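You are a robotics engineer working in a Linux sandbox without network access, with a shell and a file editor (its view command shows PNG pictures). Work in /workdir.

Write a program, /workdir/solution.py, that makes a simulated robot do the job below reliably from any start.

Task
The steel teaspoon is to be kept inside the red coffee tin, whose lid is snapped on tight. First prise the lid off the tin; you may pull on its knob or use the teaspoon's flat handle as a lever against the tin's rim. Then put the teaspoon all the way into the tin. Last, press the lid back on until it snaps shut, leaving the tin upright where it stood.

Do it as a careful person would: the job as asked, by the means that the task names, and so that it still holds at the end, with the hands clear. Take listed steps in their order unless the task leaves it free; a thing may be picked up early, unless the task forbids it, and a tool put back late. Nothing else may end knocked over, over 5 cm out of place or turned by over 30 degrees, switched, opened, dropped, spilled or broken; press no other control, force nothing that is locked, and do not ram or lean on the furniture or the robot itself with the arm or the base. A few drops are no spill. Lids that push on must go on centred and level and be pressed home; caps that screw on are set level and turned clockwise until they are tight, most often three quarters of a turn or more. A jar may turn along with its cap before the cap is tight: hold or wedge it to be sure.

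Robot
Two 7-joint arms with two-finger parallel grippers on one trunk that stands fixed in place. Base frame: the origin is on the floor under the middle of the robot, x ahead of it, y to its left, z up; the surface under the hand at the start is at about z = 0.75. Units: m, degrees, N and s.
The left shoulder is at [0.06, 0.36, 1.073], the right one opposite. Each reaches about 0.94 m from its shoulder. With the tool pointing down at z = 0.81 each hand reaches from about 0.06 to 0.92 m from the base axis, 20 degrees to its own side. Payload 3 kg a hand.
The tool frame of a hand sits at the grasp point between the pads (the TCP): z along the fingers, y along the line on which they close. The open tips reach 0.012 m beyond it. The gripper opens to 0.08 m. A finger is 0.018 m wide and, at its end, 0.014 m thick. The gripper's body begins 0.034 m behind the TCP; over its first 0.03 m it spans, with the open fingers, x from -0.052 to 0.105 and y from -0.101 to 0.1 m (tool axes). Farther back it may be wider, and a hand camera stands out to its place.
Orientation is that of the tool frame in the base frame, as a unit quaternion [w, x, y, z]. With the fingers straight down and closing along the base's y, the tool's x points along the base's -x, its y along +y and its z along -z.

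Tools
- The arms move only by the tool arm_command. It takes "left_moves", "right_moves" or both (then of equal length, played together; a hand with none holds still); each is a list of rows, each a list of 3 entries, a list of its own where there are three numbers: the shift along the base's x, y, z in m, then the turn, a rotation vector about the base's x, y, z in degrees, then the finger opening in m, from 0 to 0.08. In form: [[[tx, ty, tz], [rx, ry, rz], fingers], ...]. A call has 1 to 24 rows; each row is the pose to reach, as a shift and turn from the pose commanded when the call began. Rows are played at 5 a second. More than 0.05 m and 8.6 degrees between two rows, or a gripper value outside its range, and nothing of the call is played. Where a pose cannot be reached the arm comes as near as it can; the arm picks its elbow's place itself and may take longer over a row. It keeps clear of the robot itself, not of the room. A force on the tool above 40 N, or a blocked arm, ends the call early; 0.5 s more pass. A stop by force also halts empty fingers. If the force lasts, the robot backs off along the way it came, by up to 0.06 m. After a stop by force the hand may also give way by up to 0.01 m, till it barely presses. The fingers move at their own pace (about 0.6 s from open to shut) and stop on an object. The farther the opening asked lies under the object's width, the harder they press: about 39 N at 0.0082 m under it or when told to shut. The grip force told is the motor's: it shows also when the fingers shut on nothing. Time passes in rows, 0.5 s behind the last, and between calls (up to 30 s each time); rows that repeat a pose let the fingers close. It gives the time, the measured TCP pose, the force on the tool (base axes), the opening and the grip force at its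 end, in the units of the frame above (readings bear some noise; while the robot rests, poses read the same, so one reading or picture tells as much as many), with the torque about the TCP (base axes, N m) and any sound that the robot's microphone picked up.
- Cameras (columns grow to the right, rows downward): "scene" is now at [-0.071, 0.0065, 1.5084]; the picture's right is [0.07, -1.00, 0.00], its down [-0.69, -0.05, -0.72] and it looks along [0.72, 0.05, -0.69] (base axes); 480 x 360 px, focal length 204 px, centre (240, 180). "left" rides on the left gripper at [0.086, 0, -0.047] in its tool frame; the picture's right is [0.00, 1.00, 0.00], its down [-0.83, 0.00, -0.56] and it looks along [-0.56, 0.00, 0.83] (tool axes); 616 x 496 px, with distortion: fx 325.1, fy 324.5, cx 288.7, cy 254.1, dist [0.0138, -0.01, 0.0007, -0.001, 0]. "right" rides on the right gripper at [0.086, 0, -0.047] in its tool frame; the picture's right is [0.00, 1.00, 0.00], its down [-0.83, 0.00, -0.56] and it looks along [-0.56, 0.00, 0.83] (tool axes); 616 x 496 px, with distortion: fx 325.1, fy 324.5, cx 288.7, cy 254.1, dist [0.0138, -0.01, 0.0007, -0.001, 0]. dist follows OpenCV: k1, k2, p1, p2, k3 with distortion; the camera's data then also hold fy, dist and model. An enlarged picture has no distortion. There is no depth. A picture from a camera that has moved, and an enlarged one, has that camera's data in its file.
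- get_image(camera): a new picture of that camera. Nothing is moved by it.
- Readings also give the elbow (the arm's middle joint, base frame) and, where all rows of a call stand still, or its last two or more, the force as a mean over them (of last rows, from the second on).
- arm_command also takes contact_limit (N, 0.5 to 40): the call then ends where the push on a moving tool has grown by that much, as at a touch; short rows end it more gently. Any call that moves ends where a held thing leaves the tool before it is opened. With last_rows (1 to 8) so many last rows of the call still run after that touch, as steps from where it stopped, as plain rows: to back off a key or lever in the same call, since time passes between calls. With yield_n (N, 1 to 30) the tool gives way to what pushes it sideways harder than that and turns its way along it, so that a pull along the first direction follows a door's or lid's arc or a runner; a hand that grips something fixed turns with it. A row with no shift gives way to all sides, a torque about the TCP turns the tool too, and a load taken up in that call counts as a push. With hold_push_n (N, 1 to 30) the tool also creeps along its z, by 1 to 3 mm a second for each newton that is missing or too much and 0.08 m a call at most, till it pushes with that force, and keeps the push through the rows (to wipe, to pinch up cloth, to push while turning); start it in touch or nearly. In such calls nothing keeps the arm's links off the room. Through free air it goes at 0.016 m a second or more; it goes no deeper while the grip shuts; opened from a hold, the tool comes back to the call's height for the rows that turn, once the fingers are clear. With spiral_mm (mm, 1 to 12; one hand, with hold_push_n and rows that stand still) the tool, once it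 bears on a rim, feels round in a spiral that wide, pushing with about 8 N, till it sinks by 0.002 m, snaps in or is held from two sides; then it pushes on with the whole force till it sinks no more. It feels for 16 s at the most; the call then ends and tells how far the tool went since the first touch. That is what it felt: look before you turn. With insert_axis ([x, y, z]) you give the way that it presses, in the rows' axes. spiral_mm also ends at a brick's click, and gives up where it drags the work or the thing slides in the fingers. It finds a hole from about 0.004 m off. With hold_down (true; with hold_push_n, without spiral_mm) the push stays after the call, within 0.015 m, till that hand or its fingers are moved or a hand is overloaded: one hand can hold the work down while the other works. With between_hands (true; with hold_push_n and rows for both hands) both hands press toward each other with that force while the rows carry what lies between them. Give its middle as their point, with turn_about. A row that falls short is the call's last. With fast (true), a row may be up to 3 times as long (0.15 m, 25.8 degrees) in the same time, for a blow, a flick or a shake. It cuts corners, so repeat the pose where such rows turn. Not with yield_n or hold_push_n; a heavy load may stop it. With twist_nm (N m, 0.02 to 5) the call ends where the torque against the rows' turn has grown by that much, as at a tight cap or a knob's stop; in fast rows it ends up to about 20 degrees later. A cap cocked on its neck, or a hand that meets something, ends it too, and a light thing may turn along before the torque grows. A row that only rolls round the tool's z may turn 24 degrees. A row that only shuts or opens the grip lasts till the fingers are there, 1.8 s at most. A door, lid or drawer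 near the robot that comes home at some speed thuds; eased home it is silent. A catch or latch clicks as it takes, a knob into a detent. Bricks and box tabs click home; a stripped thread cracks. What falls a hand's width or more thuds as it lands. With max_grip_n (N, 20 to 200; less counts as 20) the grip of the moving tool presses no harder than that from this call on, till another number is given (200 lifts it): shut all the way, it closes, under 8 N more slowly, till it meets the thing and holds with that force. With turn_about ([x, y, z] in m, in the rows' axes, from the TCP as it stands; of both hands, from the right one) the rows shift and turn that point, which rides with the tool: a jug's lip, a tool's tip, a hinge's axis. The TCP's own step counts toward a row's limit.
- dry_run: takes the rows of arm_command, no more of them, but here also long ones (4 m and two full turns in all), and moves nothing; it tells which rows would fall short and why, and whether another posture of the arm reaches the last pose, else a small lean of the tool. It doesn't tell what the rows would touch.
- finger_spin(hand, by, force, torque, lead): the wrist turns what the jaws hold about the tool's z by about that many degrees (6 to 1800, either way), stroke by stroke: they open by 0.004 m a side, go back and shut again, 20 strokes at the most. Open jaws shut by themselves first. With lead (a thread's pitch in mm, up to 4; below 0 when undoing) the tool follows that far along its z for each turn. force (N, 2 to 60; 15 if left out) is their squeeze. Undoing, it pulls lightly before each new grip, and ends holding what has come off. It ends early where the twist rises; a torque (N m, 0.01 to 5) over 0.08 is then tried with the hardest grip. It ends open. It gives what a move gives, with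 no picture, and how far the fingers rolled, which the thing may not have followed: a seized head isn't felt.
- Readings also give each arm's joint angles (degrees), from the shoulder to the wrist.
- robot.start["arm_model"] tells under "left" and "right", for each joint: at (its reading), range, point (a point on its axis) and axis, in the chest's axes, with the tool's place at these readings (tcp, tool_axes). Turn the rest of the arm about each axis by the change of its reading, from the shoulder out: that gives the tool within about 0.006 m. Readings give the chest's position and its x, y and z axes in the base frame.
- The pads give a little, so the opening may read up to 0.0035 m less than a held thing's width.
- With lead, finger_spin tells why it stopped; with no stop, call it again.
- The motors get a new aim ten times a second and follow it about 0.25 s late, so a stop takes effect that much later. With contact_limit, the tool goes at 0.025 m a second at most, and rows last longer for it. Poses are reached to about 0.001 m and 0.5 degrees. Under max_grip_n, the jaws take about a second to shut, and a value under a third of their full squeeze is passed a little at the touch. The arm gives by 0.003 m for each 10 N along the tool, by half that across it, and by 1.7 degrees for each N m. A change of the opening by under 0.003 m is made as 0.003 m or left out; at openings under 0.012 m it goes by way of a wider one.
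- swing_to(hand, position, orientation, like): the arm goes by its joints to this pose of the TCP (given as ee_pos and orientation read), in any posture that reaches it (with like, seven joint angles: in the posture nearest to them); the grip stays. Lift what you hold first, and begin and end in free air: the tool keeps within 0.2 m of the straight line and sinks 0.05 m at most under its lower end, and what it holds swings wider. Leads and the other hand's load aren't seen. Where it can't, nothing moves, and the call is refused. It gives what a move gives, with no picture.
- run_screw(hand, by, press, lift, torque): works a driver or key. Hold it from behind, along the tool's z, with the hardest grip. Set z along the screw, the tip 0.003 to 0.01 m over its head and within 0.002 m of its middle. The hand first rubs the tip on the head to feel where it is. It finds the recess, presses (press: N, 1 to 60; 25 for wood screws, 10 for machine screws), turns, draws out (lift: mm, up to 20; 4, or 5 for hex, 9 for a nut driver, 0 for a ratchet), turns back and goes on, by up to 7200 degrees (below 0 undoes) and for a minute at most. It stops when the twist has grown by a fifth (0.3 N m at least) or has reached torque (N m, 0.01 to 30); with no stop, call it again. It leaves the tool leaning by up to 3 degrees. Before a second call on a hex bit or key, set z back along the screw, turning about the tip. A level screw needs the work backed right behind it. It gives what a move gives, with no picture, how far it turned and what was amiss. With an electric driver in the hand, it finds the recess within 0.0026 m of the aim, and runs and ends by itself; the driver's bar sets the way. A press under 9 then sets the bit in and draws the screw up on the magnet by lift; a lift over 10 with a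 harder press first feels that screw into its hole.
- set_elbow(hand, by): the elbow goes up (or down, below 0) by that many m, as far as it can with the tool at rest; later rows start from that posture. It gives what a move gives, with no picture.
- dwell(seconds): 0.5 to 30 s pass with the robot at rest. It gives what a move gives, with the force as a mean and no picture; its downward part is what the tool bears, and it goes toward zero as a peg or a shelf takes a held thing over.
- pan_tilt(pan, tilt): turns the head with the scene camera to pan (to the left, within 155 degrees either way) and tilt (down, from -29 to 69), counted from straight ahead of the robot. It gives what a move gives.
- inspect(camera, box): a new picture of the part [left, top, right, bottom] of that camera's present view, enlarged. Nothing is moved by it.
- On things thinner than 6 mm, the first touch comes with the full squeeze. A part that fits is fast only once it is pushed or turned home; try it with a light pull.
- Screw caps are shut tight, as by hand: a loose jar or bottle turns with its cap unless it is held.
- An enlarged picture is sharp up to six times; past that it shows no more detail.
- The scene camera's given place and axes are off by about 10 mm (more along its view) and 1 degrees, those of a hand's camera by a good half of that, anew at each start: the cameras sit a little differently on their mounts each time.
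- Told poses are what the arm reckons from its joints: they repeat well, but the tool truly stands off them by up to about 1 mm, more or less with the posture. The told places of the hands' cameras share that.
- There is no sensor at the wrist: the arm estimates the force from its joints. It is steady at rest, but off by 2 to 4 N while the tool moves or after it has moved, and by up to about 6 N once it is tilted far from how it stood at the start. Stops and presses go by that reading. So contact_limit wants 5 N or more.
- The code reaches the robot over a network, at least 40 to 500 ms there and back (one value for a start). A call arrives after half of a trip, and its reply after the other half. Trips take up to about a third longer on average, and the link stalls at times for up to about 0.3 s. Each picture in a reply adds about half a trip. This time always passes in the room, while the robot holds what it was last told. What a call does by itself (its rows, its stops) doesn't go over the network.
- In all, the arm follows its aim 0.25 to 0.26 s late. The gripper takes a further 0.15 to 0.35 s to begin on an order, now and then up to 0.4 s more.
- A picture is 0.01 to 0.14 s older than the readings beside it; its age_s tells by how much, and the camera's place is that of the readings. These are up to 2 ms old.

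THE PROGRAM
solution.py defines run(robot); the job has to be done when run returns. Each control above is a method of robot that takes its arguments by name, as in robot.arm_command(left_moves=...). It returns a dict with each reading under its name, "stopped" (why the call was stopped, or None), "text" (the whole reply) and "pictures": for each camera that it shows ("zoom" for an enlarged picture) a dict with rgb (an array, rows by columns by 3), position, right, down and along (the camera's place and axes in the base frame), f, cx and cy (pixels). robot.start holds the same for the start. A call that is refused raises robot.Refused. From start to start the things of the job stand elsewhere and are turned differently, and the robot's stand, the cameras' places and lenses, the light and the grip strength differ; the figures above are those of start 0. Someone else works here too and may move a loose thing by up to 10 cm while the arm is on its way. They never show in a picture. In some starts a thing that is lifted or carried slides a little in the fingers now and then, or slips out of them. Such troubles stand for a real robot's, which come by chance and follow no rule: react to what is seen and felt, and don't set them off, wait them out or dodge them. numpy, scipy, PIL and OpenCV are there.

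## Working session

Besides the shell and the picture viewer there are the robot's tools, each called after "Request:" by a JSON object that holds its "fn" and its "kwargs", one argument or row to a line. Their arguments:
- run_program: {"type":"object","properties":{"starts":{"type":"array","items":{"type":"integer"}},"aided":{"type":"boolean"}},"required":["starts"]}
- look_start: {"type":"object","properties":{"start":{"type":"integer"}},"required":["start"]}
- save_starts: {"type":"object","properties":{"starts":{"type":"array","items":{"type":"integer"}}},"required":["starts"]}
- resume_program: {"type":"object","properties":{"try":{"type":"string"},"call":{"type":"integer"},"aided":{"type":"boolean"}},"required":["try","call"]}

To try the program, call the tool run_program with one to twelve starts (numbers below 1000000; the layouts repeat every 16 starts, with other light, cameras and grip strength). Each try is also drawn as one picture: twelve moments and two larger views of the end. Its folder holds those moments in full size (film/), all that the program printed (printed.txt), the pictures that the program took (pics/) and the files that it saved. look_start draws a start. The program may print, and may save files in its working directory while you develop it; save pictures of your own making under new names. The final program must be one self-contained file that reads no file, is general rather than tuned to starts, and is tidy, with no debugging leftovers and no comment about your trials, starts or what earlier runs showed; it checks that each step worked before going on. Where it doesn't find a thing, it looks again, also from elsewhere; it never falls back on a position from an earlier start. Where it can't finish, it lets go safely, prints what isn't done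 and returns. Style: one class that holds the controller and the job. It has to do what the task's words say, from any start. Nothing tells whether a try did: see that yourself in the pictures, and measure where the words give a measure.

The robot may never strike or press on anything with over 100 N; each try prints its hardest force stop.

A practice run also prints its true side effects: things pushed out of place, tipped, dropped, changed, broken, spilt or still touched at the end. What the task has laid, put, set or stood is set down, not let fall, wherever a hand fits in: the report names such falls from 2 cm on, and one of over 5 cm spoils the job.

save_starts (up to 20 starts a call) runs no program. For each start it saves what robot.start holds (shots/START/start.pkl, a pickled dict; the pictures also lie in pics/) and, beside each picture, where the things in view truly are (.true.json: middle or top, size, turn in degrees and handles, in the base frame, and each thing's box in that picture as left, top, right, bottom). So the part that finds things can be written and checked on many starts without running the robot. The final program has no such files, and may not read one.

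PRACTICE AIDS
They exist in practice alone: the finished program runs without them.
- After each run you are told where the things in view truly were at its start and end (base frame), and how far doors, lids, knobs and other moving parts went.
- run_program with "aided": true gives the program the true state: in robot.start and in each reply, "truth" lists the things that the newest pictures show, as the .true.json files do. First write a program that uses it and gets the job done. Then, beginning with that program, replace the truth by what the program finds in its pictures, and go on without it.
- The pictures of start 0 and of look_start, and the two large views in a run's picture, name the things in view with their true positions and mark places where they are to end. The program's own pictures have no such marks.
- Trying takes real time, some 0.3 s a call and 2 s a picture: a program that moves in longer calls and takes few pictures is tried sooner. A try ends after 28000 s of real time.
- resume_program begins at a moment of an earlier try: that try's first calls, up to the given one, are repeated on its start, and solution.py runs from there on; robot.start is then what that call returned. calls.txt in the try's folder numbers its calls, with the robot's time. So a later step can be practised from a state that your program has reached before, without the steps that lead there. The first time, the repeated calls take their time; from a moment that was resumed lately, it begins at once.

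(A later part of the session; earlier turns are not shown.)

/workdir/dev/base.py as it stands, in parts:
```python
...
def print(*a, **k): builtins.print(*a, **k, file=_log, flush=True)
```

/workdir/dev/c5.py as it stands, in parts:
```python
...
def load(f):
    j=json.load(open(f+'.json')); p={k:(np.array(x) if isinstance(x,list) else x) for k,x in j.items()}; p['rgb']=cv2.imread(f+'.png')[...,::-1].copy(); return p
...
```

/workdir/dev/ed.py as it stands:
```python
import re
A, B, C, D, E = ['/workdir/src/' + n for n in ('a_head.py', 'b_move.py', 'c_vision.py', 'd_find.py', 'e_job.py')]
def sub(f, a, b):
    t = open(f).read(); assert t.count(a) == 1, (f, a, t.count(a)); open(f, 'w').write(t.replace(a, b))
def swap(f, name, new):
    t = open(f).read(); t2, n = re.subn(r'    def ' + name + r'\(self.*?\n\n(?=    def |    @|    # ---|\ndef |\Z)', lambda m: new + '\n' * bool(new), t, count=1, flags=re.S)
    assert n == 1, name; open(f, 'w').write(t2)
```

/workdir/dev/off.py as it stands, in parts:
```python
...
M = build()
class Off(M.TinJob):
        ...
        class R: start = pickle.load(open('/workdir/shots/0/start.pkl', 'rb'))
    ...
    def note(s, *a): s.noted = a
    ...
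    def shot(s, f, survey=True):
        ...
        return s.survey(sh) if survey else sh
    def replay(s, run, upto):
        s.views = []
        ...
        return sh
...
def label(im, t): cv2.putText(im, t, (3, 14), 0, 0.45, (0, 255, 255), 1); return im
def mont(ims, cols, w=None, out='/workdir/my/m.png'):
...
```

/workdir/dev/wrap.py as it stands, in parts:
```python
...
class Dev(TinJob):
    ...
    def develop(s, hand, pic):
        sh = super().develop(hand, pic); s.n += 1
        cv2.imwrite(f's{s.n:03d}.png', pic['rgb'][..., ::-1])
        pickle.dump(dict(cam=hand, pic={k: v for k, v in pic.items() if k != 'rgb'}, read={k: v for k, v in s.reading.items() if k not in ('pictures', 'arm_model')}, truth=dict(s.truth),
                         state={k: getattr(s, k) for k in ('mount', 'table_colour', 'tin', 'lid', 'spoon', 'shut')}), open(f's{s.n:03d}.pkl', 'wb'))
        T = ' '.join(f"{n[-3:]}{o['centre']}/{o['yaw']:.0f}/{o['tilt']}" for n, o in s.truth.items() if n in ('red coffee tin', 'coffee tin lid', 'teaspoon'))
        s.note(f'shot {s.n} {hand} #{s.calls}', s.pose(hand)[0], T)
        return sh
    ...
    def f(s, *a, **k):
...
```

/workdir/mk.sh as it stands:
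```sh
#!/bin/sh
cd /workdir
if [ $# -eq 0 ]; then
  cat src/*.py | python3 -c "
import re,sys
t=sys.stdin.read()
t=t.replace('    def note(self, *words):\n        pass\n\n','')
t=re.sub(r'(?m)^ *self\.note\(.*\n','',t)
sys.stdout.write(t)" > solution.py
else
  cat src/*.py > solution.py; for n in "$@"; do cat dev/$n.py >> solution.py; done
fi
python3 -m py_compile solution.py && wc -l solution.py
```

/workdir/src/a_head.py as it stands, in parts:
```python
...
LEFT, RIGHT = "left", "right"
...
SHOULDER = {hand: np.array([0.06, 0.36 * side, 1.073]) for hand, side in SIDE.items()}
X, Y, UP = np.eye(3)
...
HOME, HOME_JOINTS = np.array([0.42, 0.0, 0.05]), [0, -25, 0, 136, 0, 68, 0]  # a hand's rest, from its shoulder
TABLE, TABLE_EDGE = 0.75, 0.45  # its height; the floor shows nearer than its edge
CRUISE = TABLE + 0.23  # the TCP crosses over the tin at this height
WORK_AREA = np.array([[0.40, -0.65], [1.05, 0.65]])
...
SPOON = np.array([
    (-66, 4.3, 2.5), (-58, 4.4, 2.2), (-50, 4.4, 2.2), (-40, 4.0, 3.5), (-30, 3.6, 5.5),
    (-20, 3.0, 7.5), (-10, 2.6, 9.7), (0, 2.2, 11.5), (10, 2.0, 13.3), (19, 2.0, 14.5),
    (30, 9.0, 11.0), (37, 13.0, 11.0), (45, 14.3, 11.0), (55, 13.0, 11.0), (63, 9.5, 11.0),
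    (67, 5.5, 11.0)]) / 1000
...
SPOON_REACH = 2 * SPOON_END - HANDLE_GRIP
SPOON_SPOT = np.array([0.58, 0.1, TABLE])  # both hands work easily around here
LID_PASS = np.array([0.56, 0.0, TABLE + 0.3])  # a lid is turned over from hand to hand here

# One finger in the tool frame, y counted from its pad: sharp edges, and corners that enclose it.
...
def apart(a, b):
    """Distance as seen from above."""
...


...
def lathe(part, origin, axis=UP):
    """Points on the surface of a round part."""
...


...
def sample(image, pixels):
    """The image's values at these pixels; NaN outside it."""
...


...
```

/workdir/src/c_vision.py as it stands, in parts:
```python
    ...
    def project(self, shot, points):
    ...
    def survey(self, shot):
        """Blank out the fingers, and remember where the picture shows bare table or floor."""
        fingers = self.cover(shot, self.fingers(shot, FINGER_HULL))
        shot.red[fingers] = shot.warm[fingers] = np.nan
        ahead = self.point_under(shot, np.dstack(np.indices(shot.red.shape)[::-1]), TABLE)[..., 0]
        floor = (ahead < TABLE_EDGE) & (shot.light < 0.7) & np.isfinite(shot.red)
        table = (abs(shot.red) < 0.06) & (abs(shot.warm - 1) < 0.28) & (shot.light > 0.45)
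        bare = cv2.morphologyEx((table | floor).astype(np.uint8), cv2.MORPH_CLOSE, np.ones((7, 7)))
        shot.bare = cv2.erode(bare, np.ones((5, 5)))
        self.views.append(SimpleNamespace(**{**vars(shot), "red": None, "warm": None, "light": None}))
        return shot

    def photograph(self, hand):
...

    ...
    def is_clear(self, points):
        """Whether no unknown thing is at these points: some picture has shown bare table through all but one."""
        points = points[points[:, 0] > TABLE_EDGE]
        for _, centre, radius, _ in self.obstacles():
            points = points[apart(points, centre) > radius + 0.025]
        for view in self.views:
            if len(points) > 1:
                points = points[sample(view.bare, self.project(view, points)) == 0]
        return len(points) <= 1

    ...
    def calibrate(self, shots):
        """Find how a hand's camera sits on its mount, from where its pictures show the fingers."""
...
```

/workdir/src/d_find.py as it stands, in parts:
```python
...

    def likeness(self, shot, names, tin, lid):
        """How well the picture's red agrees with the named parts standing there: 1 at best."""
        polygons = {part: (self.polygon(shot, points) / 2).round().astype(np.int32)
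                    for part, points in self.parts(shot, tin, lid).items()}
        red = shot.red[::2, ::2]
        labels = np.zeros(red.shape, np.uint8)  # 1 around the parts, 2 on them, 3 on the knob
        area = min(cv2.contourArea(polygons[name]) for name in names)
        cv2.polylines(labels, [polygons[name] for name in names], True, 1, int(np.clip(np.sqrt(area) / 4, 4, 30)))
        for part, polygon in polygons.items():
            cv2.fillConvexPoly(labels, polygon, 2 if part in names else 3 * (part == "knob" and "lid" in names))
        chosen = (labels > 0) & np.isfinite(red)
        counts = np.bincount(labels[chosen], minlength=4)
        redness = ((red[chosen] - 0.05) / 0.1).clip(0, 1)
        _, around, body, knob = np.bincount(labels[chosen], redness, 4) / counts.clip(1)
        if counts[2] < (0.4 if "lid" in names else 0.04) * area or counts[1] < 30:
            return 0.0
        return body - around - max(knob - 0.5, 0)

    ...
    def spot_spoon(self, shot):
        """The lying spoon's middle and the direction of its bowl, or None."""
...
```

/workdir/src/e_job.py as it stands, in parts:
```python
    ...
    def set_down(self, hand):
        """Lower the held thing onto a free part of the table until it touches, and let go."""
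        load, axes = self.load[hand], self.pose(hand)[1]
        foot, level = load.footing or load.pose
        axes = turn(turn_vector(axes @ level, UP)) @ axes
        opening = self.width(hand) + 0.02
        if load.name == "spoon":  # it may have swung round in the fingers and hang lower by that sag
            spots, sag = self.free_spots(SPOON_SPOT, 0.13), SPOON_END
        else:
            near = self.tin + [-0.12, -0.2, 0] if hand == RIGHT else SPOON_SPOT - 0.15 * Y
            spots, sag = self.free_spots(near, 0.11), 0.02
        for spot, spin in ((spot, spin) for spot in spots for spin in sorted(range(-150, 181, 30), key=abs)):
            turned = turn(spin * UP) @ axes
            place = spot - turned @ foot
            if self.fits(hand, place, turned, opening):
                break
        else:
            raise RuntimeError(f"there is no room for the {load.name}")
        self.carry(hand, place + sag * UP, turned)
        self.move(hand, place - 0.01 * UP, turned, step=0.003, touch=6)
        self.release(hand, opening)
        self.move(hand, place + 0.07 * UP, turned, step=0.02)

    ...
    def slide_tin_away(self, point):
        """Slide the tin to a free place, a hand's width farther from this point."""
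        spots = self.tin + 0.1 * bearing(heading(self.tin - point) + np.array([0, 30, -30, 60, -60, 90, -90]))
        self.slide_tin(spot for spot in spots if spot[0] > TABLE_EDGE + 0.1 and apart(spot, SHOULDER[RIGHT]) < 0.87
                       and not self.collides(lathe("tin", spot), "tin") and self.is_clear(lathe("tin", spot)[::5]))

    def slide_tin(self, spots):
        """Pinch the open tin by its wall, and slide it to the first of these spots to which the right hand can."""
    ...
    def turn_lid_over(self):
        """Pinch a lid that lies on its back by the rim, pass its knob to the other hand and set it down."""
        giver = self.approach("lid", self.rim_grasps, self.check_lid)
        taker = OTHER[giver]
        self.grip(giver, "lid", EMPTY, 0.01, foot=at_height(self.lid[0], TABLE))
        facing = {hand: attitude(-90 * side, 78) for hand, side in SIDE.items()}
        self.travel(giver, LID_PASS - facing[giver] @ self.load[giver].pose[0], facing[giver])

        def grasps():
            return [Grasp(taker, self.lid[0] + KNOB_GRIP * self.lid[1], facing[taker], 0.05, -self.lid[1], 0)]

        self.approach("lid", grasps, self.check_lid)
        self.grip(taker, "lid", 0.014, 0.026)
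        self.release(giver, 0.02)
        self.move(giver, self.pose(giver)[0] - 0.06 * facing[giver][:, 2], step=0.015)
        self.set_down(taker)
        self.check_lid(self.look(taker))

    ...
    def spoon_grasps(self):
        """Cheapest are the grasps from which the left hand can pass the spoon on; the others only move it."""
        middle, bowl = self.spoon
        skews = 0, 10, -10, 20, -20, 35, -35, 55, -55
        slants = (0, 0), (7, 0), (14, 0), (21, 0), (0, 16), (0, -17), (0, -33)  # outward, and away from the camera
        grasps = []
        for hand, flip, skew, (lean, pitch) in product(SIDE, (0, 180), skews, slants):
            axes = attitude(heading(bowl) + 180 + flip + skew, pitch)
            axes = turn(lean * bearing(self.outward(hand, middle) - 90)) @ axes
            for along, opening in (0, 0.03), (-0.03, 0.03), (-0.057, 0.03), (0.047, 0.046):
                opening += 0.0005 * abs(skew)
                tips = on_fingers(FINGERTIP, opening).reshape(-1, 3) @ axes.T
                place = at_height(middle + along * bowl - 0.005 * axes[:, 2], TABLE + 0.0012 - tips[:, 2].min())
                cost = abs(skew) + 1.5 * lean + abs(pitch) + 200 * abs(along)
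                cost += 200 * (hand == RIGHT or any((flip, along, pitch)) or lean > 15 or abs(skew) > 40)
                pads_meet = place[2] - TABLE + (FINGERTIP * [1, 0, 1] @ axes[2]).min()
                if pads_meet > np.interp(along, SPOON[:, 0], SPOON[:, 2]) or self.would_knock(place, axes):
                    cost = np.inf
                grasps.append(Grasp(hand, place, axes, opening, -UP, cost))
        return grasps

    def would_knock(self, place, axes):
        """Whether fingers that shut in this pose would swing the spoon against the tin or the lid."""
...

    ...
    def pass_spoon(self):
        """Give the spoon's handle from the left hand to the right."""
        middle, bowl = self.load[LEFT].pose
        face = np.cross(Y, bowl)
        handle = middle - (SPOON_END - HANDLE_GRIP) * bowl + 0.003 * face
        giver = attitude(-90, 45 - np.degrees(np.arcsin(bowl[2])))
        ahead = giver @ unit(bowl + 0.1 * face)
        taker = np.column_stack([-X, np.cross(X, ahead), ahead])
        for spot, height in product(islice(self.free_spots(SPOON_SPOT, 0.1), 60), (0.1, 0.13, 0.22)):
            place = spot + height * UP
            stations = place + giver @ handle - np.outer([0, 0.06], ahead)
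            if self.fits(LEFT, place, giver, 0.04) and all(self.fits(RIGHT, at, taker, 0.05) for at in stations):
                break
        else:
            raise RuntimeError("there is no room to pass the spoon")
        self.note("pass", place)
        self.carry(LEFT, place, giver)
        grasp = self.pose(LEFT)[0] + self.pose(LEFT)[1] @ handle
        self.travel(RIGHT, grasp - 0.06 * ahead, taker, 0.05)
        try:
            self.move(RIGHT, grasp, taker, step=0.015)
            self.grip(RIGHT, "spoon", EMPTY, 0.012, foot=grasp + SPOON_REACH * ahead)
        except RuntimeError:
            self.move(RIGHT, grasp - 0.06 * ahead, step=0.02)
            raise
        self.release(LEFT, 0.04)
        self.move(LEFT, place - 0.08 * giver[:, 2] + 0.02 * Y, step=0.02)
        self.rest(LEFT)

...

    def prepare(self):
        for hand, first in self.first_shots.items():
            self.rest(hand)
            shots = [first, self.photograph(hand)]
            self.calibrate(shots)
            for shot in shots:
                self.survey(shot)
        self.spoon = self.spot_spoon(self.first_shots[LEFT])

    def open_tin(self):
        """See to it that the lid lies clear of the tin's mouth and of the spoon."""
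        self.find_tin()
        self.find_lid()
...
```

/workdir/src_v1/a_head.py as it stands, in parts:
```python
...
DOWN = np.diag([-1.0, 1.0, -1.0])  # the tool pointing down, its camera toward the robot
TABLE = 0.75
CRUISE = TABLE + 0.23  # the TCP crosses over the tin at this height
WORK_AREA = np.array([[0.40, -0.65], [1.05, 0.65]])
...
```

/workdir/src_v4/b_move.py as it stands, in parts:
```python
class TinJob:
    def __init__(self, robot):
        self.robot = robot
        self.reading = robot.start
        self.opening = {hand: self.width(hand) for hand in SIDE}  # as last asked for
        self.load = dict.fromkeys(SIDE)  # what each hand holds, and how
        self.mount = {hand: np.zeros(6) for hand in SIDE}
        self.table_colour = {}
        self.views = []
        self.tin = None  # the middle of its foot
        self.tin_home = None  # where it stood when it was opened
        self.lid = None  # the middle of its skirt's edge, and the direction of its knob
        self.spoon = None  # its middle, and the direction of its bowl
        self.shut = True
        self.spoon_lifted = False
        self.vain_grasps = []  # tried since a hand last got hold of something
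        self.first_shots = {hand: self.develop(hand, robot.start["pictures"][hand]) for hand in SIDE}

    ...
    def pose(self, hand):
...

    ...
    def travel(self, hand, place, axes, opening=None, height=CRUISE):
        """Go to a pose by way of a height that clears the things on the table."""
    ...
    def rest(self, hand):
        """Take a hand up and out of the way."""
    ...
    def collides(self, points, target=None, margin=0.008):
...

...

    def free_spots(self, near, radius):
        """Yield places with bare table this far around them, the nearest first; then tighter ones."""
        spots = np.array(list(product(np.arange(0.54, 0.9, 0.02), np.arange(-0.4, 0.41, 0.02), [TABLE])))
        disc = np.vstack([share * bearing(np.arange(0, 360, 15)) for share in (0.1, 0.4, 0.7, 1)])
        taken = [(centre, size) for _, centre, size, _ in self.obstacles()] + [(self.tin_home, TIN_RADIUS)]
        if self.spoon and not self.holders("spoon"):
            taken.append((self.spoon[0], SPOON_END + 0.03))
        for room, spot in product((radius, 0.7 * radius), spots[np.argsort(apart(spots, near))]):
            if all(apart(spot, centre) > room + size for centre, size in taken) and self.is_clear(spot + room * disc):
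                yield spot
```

View /workdir/my/m.png

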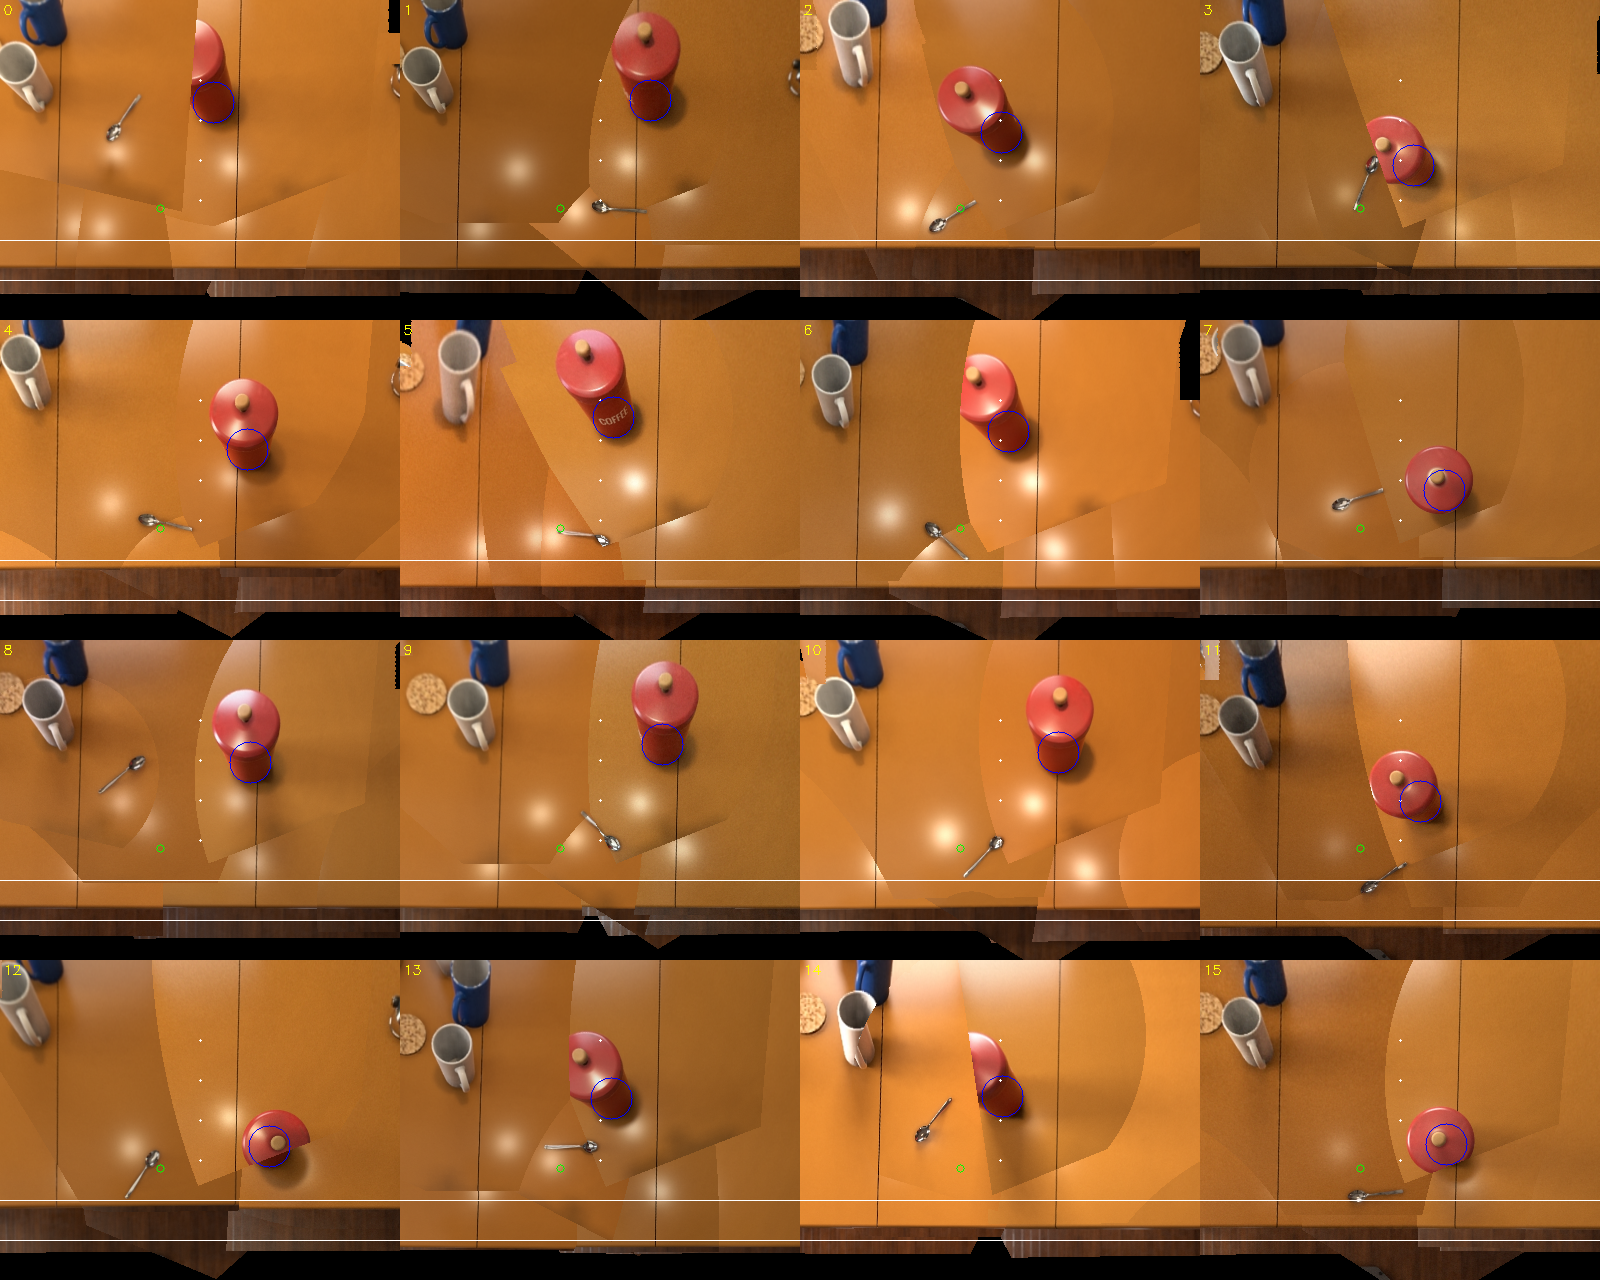

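```bash
cd /workdir/dev; cat > t24.py <<'E'
from off import *
J=Off(); ims=[]
xs=np.arange(1.2,0.3,-0.0025); ys=np.arange(0.95,-0.85,-0.0025)
G=np.stack(np.broadcast_arrays(xs[:,None],ys[None,:],0.75),-1)
for s in (84,91,93,89):
    d=glob.glob(f'/workdir/runs/03[78]_start{s}')[0]
    J.table_colour={}
    mount=pickle.load(open(f'{d}/s010.pkl','rb'))['state']['mount']
    out=np.zeros(G.shape,np.float32); wt=np.zeros(G.shape[:2])+1e9
    for n in (1,2,3,4):
        sh=J.shot(f'{d}/s{n:03d}.png',False); J.mount=mount; J.survey(sh)
        px=J.project(sh,G); c=M.sample(sh.rgb.astype(np.float32),px); ok=np.isfinite(M.sample(sh.red,px))
        w=M.apart(G,sh.position)/(sh.position[2]-.75)
        m=ok&(w<wt); out[m]=c[m]; wt[m]=w[m]
    im=out[...,::-1].astype(np.uint8).copy()
    P=lambda x,y:(int((0.95-y)/0.0025),int((1.2-x)/0.0025))
    for x in np.arange(.4,1.1,.1):
        for y in np.arange(-.8,.9,.1): cv2.circle(im,P(x,y),2 if abs(y)<.01 else 1,(255,255,255),-1)
    ims.append(label(im,str(s%16)))
mont(ims,2)
E
python3 t24.py
```

```text
(no output)
```

View /workdir/my/m.png

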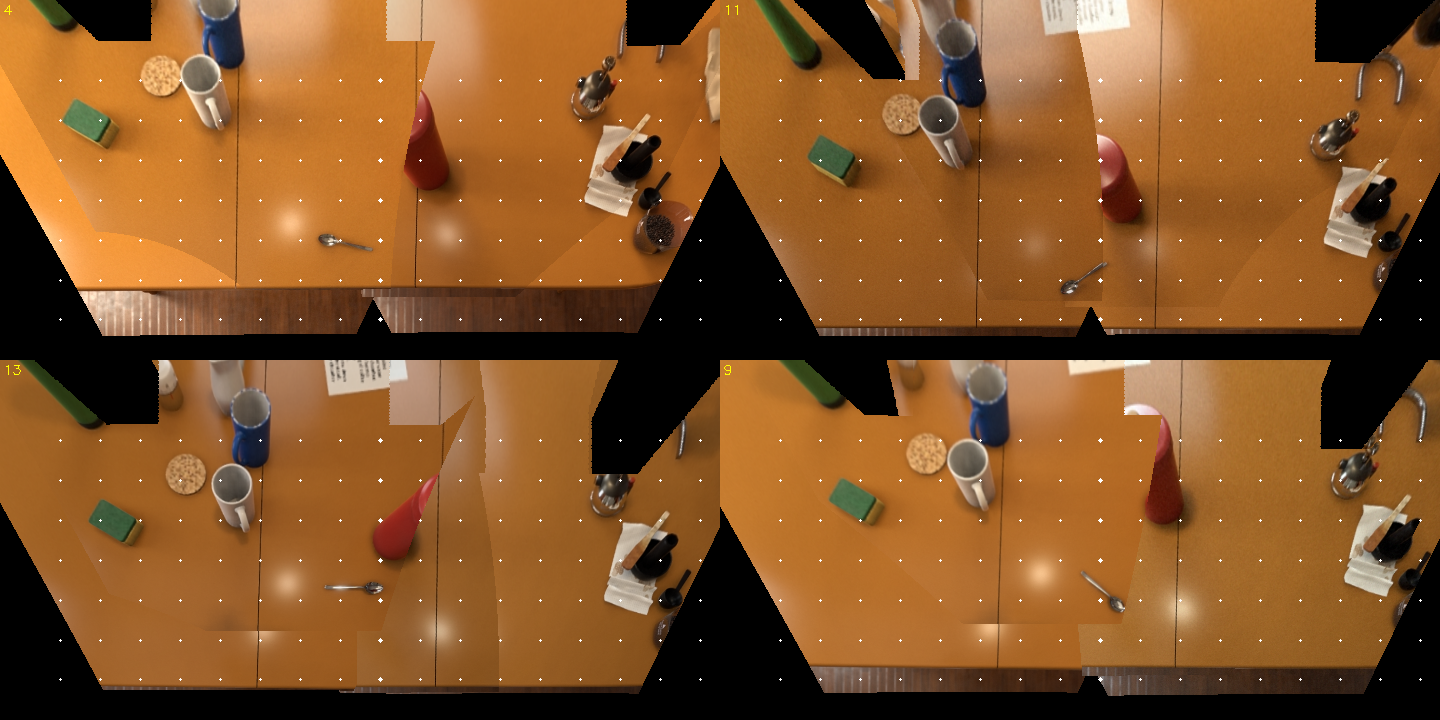

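```bash
cd /workdir/dev; cat > e16.py <<'E'
from ed import *
def anysub(a,b):
    fs=[f for f in (A,B,C,D,E) if a in open(f).read()]; assert len(fs)==1,(a,fs); sub(fs[0],a,b)
anysub('''TABLE, TABLE_EDGE = 0.75, 0.45  # its height; the floor shows nearer than its edge
''','''TABLE = 0.75
''')
anysub('''SPOON_SPOT = np.array([0.58, 0.1, TABLE])  # both hands work easily around here
LID_PASS = np.array([0.56, 0.0, TABLE + 0.3])  # a lid is turned over from hand to hand here
''','')
anysub('''        self.views = []
''','''        self.table_edge = None  # how far ahead the table begins
        self.views = []
''')
anysub('''    def free_spots(self, near, radius):
        """Yield places with bare table this far around them, the nearest first; then tighter ones."""
        spots = np.array(list(product(np.arange(0.54, 0.9, 0.02), np.arange(-0.4, 0.41, 0.02), [TABLE])))
''','''    def work_spot(self, y=0.12):
        """A place that both hands reach, well in from the table's edge."""
        return np.array([self.table_edge + 0.22, y, TABLE])

    def free_spots(self, near, radius):
        """Yield places with bare table this far around them, the nearest first; then tighter ones."""
        xs, ys = np.arange(self.table_edge + 0.14, 0.9, 0.02), np.arange(-0.4, 0.41, 0.02)
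        spots = np.array(list(product(xs, ys, [TABLE])))
''')
anysub('''(ahead < TABLE_EDGE) &''','''(ahead < self.table_edge + 0.01) &''')
anysub('''points[:, 0] > TABLE_EDGE]''','''points[:, 0] > self.table_edge + 0.01]''')
anysub('''        self.slide_tin(spot for spot in spots if spot[0] > TABLE_EDGE + 0.1 and apart(spot, SHOULDER[RIGHT]) < 0.87
                       and not self.collides(lathe("tin", spot), "tin") and self.is_clear(lathe("tin", spot)[::5]))
''','''        spots = spots[(spots[:, 0] > self.table_edge + 0.1) & (apart(spots, SHOULDER[RIGHT]) < 0.87)]
        self.slide_tin(spot for spot in spots
                       if not self.collides(lathe("tin", spot), "tin") and self.is_clear(lathe("tin", spot)[::5]))
''')
anysub('''self.free_spots(SPOON_SPOT, 0.13)''','''self.free_spots(self.work_spot(), 0.13)''')
anysub('''else SPOON_SPOT - 0.15 * Y''','''else self.work_spot(-0.05)''')
anysub('''        self.travel(giver, LID_PASS - facing[giver] @ self.load[giver].pose[0], facing[giver])
''','''        self.travel(giver, self.work_spot(0.06) + 0.3 * UP - facing[giver] @ self.load[giver].pose[0], facing[giver])
''')
anysub('''        for spot, height in product(islice(self.free_spots(SPOON_SPOT, 0.1), 60), (0.1, 0.13, 0.22)):
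''','''        for height, spot in product((0.1, 0.13, 0.22), islice(self.free_spots(self.work_spot(), 0.1), 60)):
''')
anysub('''    def likeness(self, shot, names, tin, lid):
''','''    def spot_table_edge(self, shots):
        """How far ahead the pictures cease to show the dark floor."""
        xs, ys = np.arange(0.3, 0.6, 0.005), np.arange(-0.4, 0.41, 0.02)
        grid = np.array(list(product(xs, ys, [TABLE]))).reshape(len(xs), -1, 3)
        light = np.hstack([sample(shot.light, self.project(shot, grid)) for shot in shots])
        return xs[(light < 0.6).sum(1) > 0.5 * np.isfinite(light).sum(1)].max(initial=xs[0])

    def likeness(self, shot, names, tin, lid):
''')
swap(E,'prepare','''    def prepare(self):
        shots = []
        for hand, first in self.first_shots.items():
            self.rest(hand)
            shots += [first, self.photograph(hand)]
            self.calibrate(shots[-2:])
        self.table_edge = self.spot_table_edge(shots)
        self.note("edge", self.table_edge)
        for shot in shots:
            self.survey(shot)
        self.spoon = self.spot_spoon(self.first_shots[LEFT])
''')
E
python3 e16.py; grep -n "TABLE_EDGE\|SPOON_SPOT\|LID_PASS" ../src/*.py
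cat > t25.py <<'E'
from off import *
from collections import defaultdict
J=Off(); R=defaultdict(list); shown=0
for d in sorted(glob.glob('/workdir/runs/03*_start*')):
    s=int(d.split('start')[1]); J.table_colour={}
    mount=pickle.load(open(f'{d}/s006.pkl','rb'))['state']['mount']
    shots=[J.shot(f'{d}/s{n:03d}.png',False) for n in (1,2,3,4)]; J.mount=mount
    e=J.spot_table_edge(shots)
    xs, ys = np.arange(0.3, 0.6, 0.005), np.arange(-0.4, 0.41, 0.02)
    grid = np.array(list(M.product(xs, ys, [.75]))).reshape(len(xs), -1, 3)
    light = np.hstack([M.sample(shot.light, J.project(shot, grid)) for shot in shots])
    med=np.nanmedian(light,1)
    R[s%16].append((round(e,3), round(float(np.nanmax(med[xs<e-0.012])),2) if np.isfinite(med[xs<e-.012]).any() else None, round(float(np.nanmin(med[xs>e+0.012])),2)))
for k in sorted(R): print(k,*['%.3f(%s,%s)'%r for r in R[k]])
E
python3 -W ignore t25.py
```

```text
0 0.430(0.44,0.96) 0.430(0.39,0.95) 0.425(0.52,1.03) 0.430(0.55,0.94) 0.430(0.51,0.97)
1 0.430(0.47,1.02) 0.430(0.44,1.0) 0.430(0.42,0.93)
2 0.480(0.56,0.98) 0.480(0.47,1.0) 0.480(0.44,0.96)
3 0.430(0.49,0.95) 0.430(0.39,0.98) 0.430(0.48,0.99)
4 0.475(0.41,0.96) 0.480(0.65,1.0) 0.480(0.42,0.97)
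5 0.430(0.47,0.97) 0.430(0.36,0.96) 0.430(0.44,0.99) 0.425(0.48,1.0)
6 0.430(0.42,0.95) 0.430(0.44,1.02) 0.430(0.48,0.95)
7 0.480(0.43,0.96) 0.480(0.43,0.96) 0.480(0.43,0.96) 0.480(0.48,0.97) 0.480(0.48,0.98) 0.480(0.43,0.96) 0.480(0.48,0.97) 0.480(0.48,0.99) 0.480(0.43,0.94) 0.480(0.39,0.98)
8 0.430(0.53,0.98) 0.430(0.47,0.98) 0.430(0.47,0.98) 0.430(0.51,0.98) 0.430(0.43,0.97)
9 0.435(0.6,0.98) 0.430(0.5,0.98) 0.435(0.6,0.94) 0.430(0.45,1.01) 0.430(0.5,0.96)
10 0.435(0.65,1.0) 0.430(0.47,0.98) 0.425(0.61,1.0)
11 0.380(None,0.91) 0.380(None,0.92) 0.380(None,0.91) 0.380(None,0.94) 0.380(None,0.91) 0.380(None,0.95) 0.380(None,0.94) 0.380(0.44,0.94)
12 0.475(0.52,0.97) 0.485(0.45,0.94) 0.480(0.6,0.97) 0.480(0.62,1.06) 0.480(0.45,0.94) 0.480(0.55,1.0)
13 0.380(0.35,0.86) 0.380(0.33,0.86) 0.380(0.33,0.86) 0.380(0.34,0.86) 0.380(0.41,0.96) 0.380(0.33,0.86) 0.380(None,0.97) 0.380(None,1.01)
14 0.430(0.51,0.98) 0.430(0.49,0.98) 0.430(0.51,0.98) 0.430(0.37,0.97) 0.430(0.37,0.96) 0.430(0.46,1.0) 0.435(0.41,0.97)
15 0.430(0.47,0.96) 0.430(0.48,0.96) 0.430(0.43,0.93) 0.430(0.49,0.96)
```

```bash
cd /workdir/dev; cat > e17.py <<'E'
from ed import *
def anysub(a,b):
    fs=[f for f in (A,B,C,D,E) if a in open(f).read()]; assert len(fs)==1,(a,fs); sub(fs[0],a,b)
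anysub('(light < 0.6).sum(1)','(light < 0.7).sum(1)')
anysub('''                if pads_meet > np.interp(along, SPOON[:, 0], SPOON[:, 2]) or self.would_knock(place, axes):
                    cost = np.inf
''','''                if pads_meet > np.interp(along, SPOON[:, 0], SPOON[:, 2]) or self.would_knock(place, axes):
                    cost = np.inf
                cost += 600 * (place[0] < self.table_edge + 0.01)  # an overhanging part may droop
''')
t=open('wrap.py').read().replace("'lid', 'spoon', 'shut')","'lid', 'spoon', 'shut', 'table_edge')"); open('wrap.py','w').write(t)
E
python3 e17.py
cat > t26.py <<'E'
from off import *
from types import SimpleNamespace as NS
class Stop(Exception): pass
for s in range(80,96):
    J=Off(); d=glob.glob(f'/workdir/runs/03[78]_start{s}')[0]
    mount=pickle.load(open(f'{d}/s006.pkl','rb'))['state']['mount']
    shots=[J.shot(f'{d}/s{n:03d}.png',False) for n in (1,2,3,4)]; J.mount=mount
    J.table_edge=J.spot_table_edge(shots)
    sh=J.replay(d,11); J.spot_spoon(sh); J.tin_home=J.tin
    J.load['left']=NS(name='spoon',pose=(np.array([0,0,0.005]),M.X),footing=None)
    def carry(h,p,a): raise Stop(p)
    J.carry=carry; t=time.process_time()
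    try: J.pass_spoon()
    except Stop as e: p=e.args[0]
    print(s%16,'edge %.2f'%J.table_edge,'tin',J.tin[:2].round(2),'lid',J.lid[0][:2].round(2),'pass',p.round(2),'in %.2f'%(p[0]-J.table_edge),'cpu %.1f'%(time.process_time()-t), 'down', next(J.free_spots(J.work_spot(),0.13))[:2].round(2))
E
python3 -W ignore t26.py
```

```text
0 edge 0.43 tin [ 0.84 -0.03] lid [ 0.72 -0.24] pass [0.65 0.12 0.85] in 0.22 cpu 0.0 down [0.65 0.12]
1 edge 0.43 tin [ 0.85 -0.13] lid [ 0.72 -0.32] pass [0.65 0.12 0.85] in 0.22 cpu 0.0 down [0.65 0.12]
2 edge 0.48 tin [ 0.77 -0.  ] lid [ 0.64 -0.2 ] pass [0.66 0.12 0.85] in 0.18 cpu 0.0 down [0.68 0.16]
3 edge 0.43 tin [ 0.69 -0.03] lid [ 0.56 -0.24] pass [0.59 0.12 0.85] in 0.16 cpu 0.1 down [0.65 0.16]
4 edge 0.48 tin [ 0.78 -0.12] lid [ 0.66 -0.32] pass [0.68 0.12 0.85] in 0.20 cpu 0.0 down [0.7  0.12]
5 edge 0.44 tin [ 0.86 -0.03] lid [ 0.74 -0.24] pass [0.66 0.12 0.85] in 0.22 cpu 0.0 down [0.66 0.12]
6 edge 0.43 tin [ 0.82 -0.02] lid [ 0.7  -0.22] pass [0.65 0.12 0.85] in 0.22 cpu 0.0 down [0.65 0.12]
7 edge 0.49 tin [ 0.67 -0.11] lid [ 0.6  -0.32] pass [0.71 0.16 0.85] in 0.22 cpu 0.1 down [0.71 0.12]
8 edge 0.44 tin [ 0.8  -0.13] lid [ 0.68 -0.32] pass [0.66 0.12 0.85] in 0.22 cpu 0.0 down [0.66 0.12]
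9 edge 0.43 tin [ 0.84 -0.15] lid [ 0.72 -0.36] pass [0.65 0.12 0.85] in 0.22 cpu 0.0 down [0.65 0.12]
10 edge 0.43 tin [ 0.82 -0.15] lid [ 0.7  -0.34] pass [0.65 0.12 0.85] in 0.22 cpu 0.0 down [0.65 0.12]
11 edge 0.38 tin [ 0.7  -0.05] lid [ 0.58 -0.26] pass [0.6  0.12 0.85] in 0.22 cpu 0.0 down [0.6  0.12]
12 edge 0.49 tin [ 0.63 -0.17] lid [ 0.6  -0.38] pass [0.71 0.12 0.85] in 0.22 cpu 0.0 down [0.71 0.12]
13 edge 0.38 tin [ 0.76 -0.03] lid [ 0.64 -0.22] pass [0.6  0.12 0.85] in 0.22 cpu 0.0 down [0.6  0.12]
14 edge 0.44 tin [ 0.76 -0.01] lid [ 0.64 -0.2 ] pass [0.66 0.12 0.85] in 0.22 cpu 0.0 down [0.64 0.14]
15 edge 0.43 tin [ 0.64 -0.12] lid [ 0.54 -0.32] pass [0.65 0.16 0.85] in 0.22 cpu 0.1 down [0.65 0.12]
```

```bash
cd /workdir; ./mk.sh wrap
```

```text
1324 solution.py
```

Request:
{"fn": "run_program", "kwargs": {
  "starts": [100,114,115,119,124,127,123,126,125,112,121,120],
  "aided": true
}}

```text
start 100: the program ran to its end; ended at 221 s after 108 calls; force stops 0; side effects: none; picture: runs/039_start100/film.png
truly, at the start (base frame, m): red coffee tin middle [0.776, -0.119, 0.817], turned 176.0 degrees; teaspoon middle [0.591, 0.087, 0.757], turned 78.0 degrees; coffee tin lid middle [0.776, -0.119, 0.893], turned 176.0 degrees
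truly, at the end (base frame, m): red coffee tin middle [0.776, -0.119, 0.817], turned 176.0 degrees; teaspoon middle [0.773, -0.115, 0.807], turned 39.0 degrees; coffee tin lid middle [0.776, -0.119, 0.892], turned -167.0 degrees
truly, parts that move: gas knob turns from 0 (shut) to 120 (open) degrees: 0 at the start, 0 to 0 on the way, 0 at the end; igniter button slides from 0 (shut) to 4 (open) mm: -0 at the start, -0 to -0 on the way, -0 at the end
Mishap: the spoon is not where it was.
The spoon is in the shut tin.
t=220 calls=108 shots=29 cpu=8

start 114: the program ran to its end; ended at 168 s after 106 calls; force stops 0; side effects: none; picture: runs/039_start114/film.png
truly, at the start (base frame, m): red coffee tin middle [0.77, -0.003, 0.817], turned 33.0 degrees; teaspoon middle [0.559, 0.118, 0.757], turned 122.0 degrees; coffee tin lid middle [0.77, -0.003, 0.893], turned 33.0 degrees
truly, at the end (base frame, m): red coffee tin middle [0.77, -0.003, 0.817], turned 33.0 degrees; teaspoon middle [0.77, -0.004, 0.806], turned 58.0 degrees
Mishap: the lid slipped out of the right hand.
Mishap: the spoon is not where it was.
The spoon is in the shut tin.
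t=168 calls=106 shots=28 cpu=7

start 115: the program ran to its end; ended at 150 s after 89 calls; force stops 0; side effects: none; picture: runs/039_start115/film.png
truly, at the start (base frame, m): red coffee tin middle [0.687, -0.034, 0.817], turned 179.0 degrees; teaspoon middle [0.638, 0.092, 0.757], turned -22.0 degrees; coffee tin lid middle [0.687, -0.034, 0.893], turned 179.0 degrees
truly, at the end (base frame, m): red coffee tin middle [0.687, -0.034, 0.817], turned 179.0 degrees; teaspoon middle [0.678, -0.039, 0.815], turned 32.0 degrees
truly, parts that move: gas knob turns from 0 (shut) to 120 (open) degrees: 0 at the start, 0 to 0 on the way, 0 at the end
The spoon is in the shut tin.
t=150 calls=89 shots=22 cpu=6

start 119: the program ran to its end; ended at 156 s after 103 calls; force stops 0; side effects: none; picture: runs/039_start119/film.png
truly, at the start (base frame, m): red coffee tin middle [0.674, -0.112, 0.817], turned -147.0 degrees; teaspoon middle [0.652, 0.106, 0.757], turned 109.0 degrees; coffee tin lid middle [0.674, -0.112, 0.893], turned -147.0 degrees
truly, at the end (base frame, m): red coffee tin middle [0.674, -0.112, 0.817], turned -147.0 degrees; teaspoon middle [0.674, -0.111, 0.806], turned 36.0 degrees; coffee tin lid middle [0.674, -0.112, 0.893], turned -127.0 degrees
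truly, parts that move: gas knob turns from 0 (shut) to 120 (open) degrees: 0 at the start, 0 to 0 on the way, 0 at the end; igniter button slides from 0 (shut) to 4 (open) mm: -0 at the start, -0 to -0 on the way, -0 at the end
Mishap: the spoon is not where it was.
The spoon is in the shut tin.
t=156 calls=103 shots=27 cpu=7

start 124: the program ran to its end; ended at 146 s after 89 calls; force stops 0; side effects: none; picture: runs/039_start124/film.png
truly, at the start (base frame, m): red coffee tin middle [0.634, -0.173, 0.817], turned 24.0 degrees; teaspoon middle [0.559, 0.148, 0.757], turned -35.0 degrees; coffee tin lid middle [0.634, -0.173, 0.893], turned 24.0 degrees
truly, at the end (base frame, m): red coffee tin middle [0.634, -0.173, 0.817], turned 24.0 degrees; teaspoon middle [0.635, -0.173, 0.806], turned 48.0 degrees; coffee tin lid middle [0.634, -0.173, 0.893], turned 89.0 degrees
truly, parts that move: gas knob turns from 0 (shut) to 120 (open) degrees: 0 at the start, 0 to 0 on the way, 0 at the end; igniter button slides from 0 (shut) to 4 (open) mm: -0 at the start, -0 to -0 on the way, -0 at the end
The spoon is in the shut tin.
t=146 calls=89 shots=22 cpu=6

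start 127: the program ran to its end; ended at 193 s after 103 calls; force stops 0; side effects: none; picture: runs/039_start127/film.png
truly, at the start (base frame, m): red coffee tin middle [0.639, -0.115, 0.817], turned 154.0 degrees; teaspoon middle [0.513, 0.065, 0.757], turned 96.0 degrees; coffee tin lid middle [0.639, -0.115, 0.893], turned 154.0 degrees
truly, at the end (base frame, m): red coffee tin middle [0.639, -0.115, 0.817], turned 154.0 degrees; teaspoon middle [0.634, -0.122, 0.813], turned 35.0 degrees; coffee tin lid middle [0.639, -0.115, 0.892], turned -128.0 degrees
truly, parts that move: gas knob turns from 0 (shut) to 120 (open) degrees: 0 at the start, 0 to 0 on the way, 0 at the end; igniter button slides from 0 (shut) to 4 (open) mm: -0 at the start, -0 to -0 on the way, -0 at the end
Mishap: the lid slipped out of the right hand.
The spoon is in the shut tin.
t=193 calls=103 shots=27 cpu=7

start 123: the program ran to its end; ended at 162 s after 90 calls; force stops 0; side effects: none; picture: runs/039_start123/film.png
truly, at the start (base frame, m): red coffee tin middle [0.697, -0.052, 0.817], turned -151.0 degrees; teaspoon middle [0.508, 0.042, 0.757], turned 123.0 degrees; coffee tin lid middle [0.697, -0.052, 0.893], turned -151.0 degrees; mug middle [0.8, 0.35, 0.797], turned -160.0 degrees
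truly, at the end (base frame, m): red coffee tin middle [0.697, -0.052, 0.817], turned -151.0 degrees; teaspoon middle [0.696, -0.054, 0.804], turned 27.0 degrees; coffee tin lid middle [0.697, -0.052, 0.892], turned -14.0 degrees
truly, parts that move: gas knob turns from 0 (shut) to 120 (open) degrees: 0 at the start, 0 to 0 on the way, 0 at the end; igniter button slides from 0 (shut) to 4 (open) mm: -0 at the start, -0 to -0 on the way, -0 at the end
The spoon is in the shut tin.
t=162 calls=90 shots=23 cpu=6

start 126: the program ran to its end; ended at 160 s after 88 calls; force stops 0; side effects: none; picture: runs/039_start126/film.png
truly, at the start (base frame, m): red coffee tin middle [0.758, -0.005, 0.817], turned 66.0 degrees; teaspoon middle [0.698, 0.17, 0.757], turned 142.0 degrees; coffee tin lid middle [0.758, -0.005, 0.893], turned 66.0 degrees
truly, at the end (base frame, m): red coffee tin middle [0.758, -0.005, 0.817], turned 67.0 degrees; teaspoon middle [0.758, -0.005, 0.806], turned 41.0 degrees
truly, parts that move: gas knob turns from 0 (shut) to 120 (open) degrees: 0 at the start, 0 to 0 on the way, 0 at the end
The spoon is in the shut tin.
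t=160 calls=88 shots=22 cpu=6

start 125: the program ran to its end; ended at 169 s after 89 calls; force stops 0; side effects: none; picture: runs/039_start125/film.png
truly, at the start (base frame, m): red coffee tin middle [0.755, -0.028, 0.817], turned 74.0 degrees; teaspoon middle [0.633, 0.073, 0.757], turned -91.0 degrees; coffee tin lid middle [0.755, -0.028, 0.893], turned 74.0 degrees; mug middle [0.8, 0.35, 0.797], turned -160.0 degrees
truly, at the end (base frame, m): red coffee tin middle [0.755, -0.029, 0.817], turned 74.0 degrees; teaspoon middle [0.755, -0.028, 0.807], turned 35.0 degrees
truly, parts that move: gas knob turns from 0 (shut) to 120 (open) degrees: 0 at the start, 0 to 0 on the way, 0 at the end; igniter button slides from 0 (shut) to 4 (open) mm: -0 at the start, -0 to -0 on the way, -0 at the end
The spoon is in the shut tin.
t=169 calls=89 shots=22 cpu=6

start 112: the program ran to its end; ended at 156 s after 88 calls; force stops 0; side effects: none; picture: runs/039_start112/film.png
truly, at the start (base frame, m): red coffee tin middle [0.844, -0.033, 0.817], turned -160.0 degrees; teaspoon middle [0.803, 0.192, 0.757], turned 145.0 degrees; coffee tin lid middle [0.844, -0.033, 0.893], turned -160.0 degrees
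truly, at the end (base frame, m): red coffee tin middle [0.844, -0.033, 0.817], turned -160.0 degrees; teaspoon middle [0.844, -0.033, 0.806], turned 41.0 degrees
truly, parts that move: gas knob turns from 0 (shut) to 120 (open) degrees: 0 at the start, 0 to 0 on the way, 0 at the end; igniter button slides from 0 (shut) to 4 (open) mm: -0 at the start, -0 to -0 on the way, -0 at the end
The spoon is in the shut tin.
t=156 calls=88 shots=22 cpu=6

start 121: the program ran to its end; ended at 153 s after 89 calls; force stops 0; side effects: none; picture: runs/039_start121/film.png
truly, at the start (base frame, m): red coffee tin middle [0.84, -0.155, 0.817], turned -179.0 degrees; teaspoon middle [0.625, 0.001, 0.757], turned -134.0 degrees; mug middle [0.85, 0.3, 0.797], turned -160.0 degrees; coffee tin lid middle [0.84, -0.155, 0.893], turned -179.0 degrees
truly, at the end (base frame, m): red coffee tin middle [0.84, -0.155, 0.817], turned -178.0 degrees; teaspoon middle [0.831, -0.162, 0.815], turned 15.0 degrees
truly, parts that move: gas knob turns from 0 (shut) to 120 (open) degrees: 0 at the start, 0 to 0 on the way, 0 at the end; igniter button slides from 0 (shut) to 4 (open) mm: -0 at the start, -0 to -0 on the way, -0 at the end
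The spoon is in the shut tin.
t=153 calls=89 shots=22 cpu=6

start 120: the program ran to its end; ended at 172 s after 105 calls; force stops 0; side effects: none; picture: runs/039_start120/film.png
truly, at the start (base frame, m): red coffee tin middle [0.795, -0.126, 0.817], turned 171.0 degrees; teaspoon middle [0.759, 0.201, 0.757], turned -53.0 degrees
truly, at the end (base frame, m): red coffee tin middle [0.795, -0.126, 0.817], turned 172.0 degrees; teaspoon middle [0.794, -0.127, 0.804], turned 17.0 degrees
truly, parts that move: gas knob turns from 0 (shut) to 120 (open) degrees: 0 at the start, 0 to 0 on the way, 0 at the end; igniter button slides from 0 (shut) to 4 (open) mm: -0 at the start, -0 to -0 on the way, -0 at the end
Mishap: the lid slipped out of the right hand.
The spoon is in the shut tin.
t=172 calls=105 shots=27 cpu=7
```

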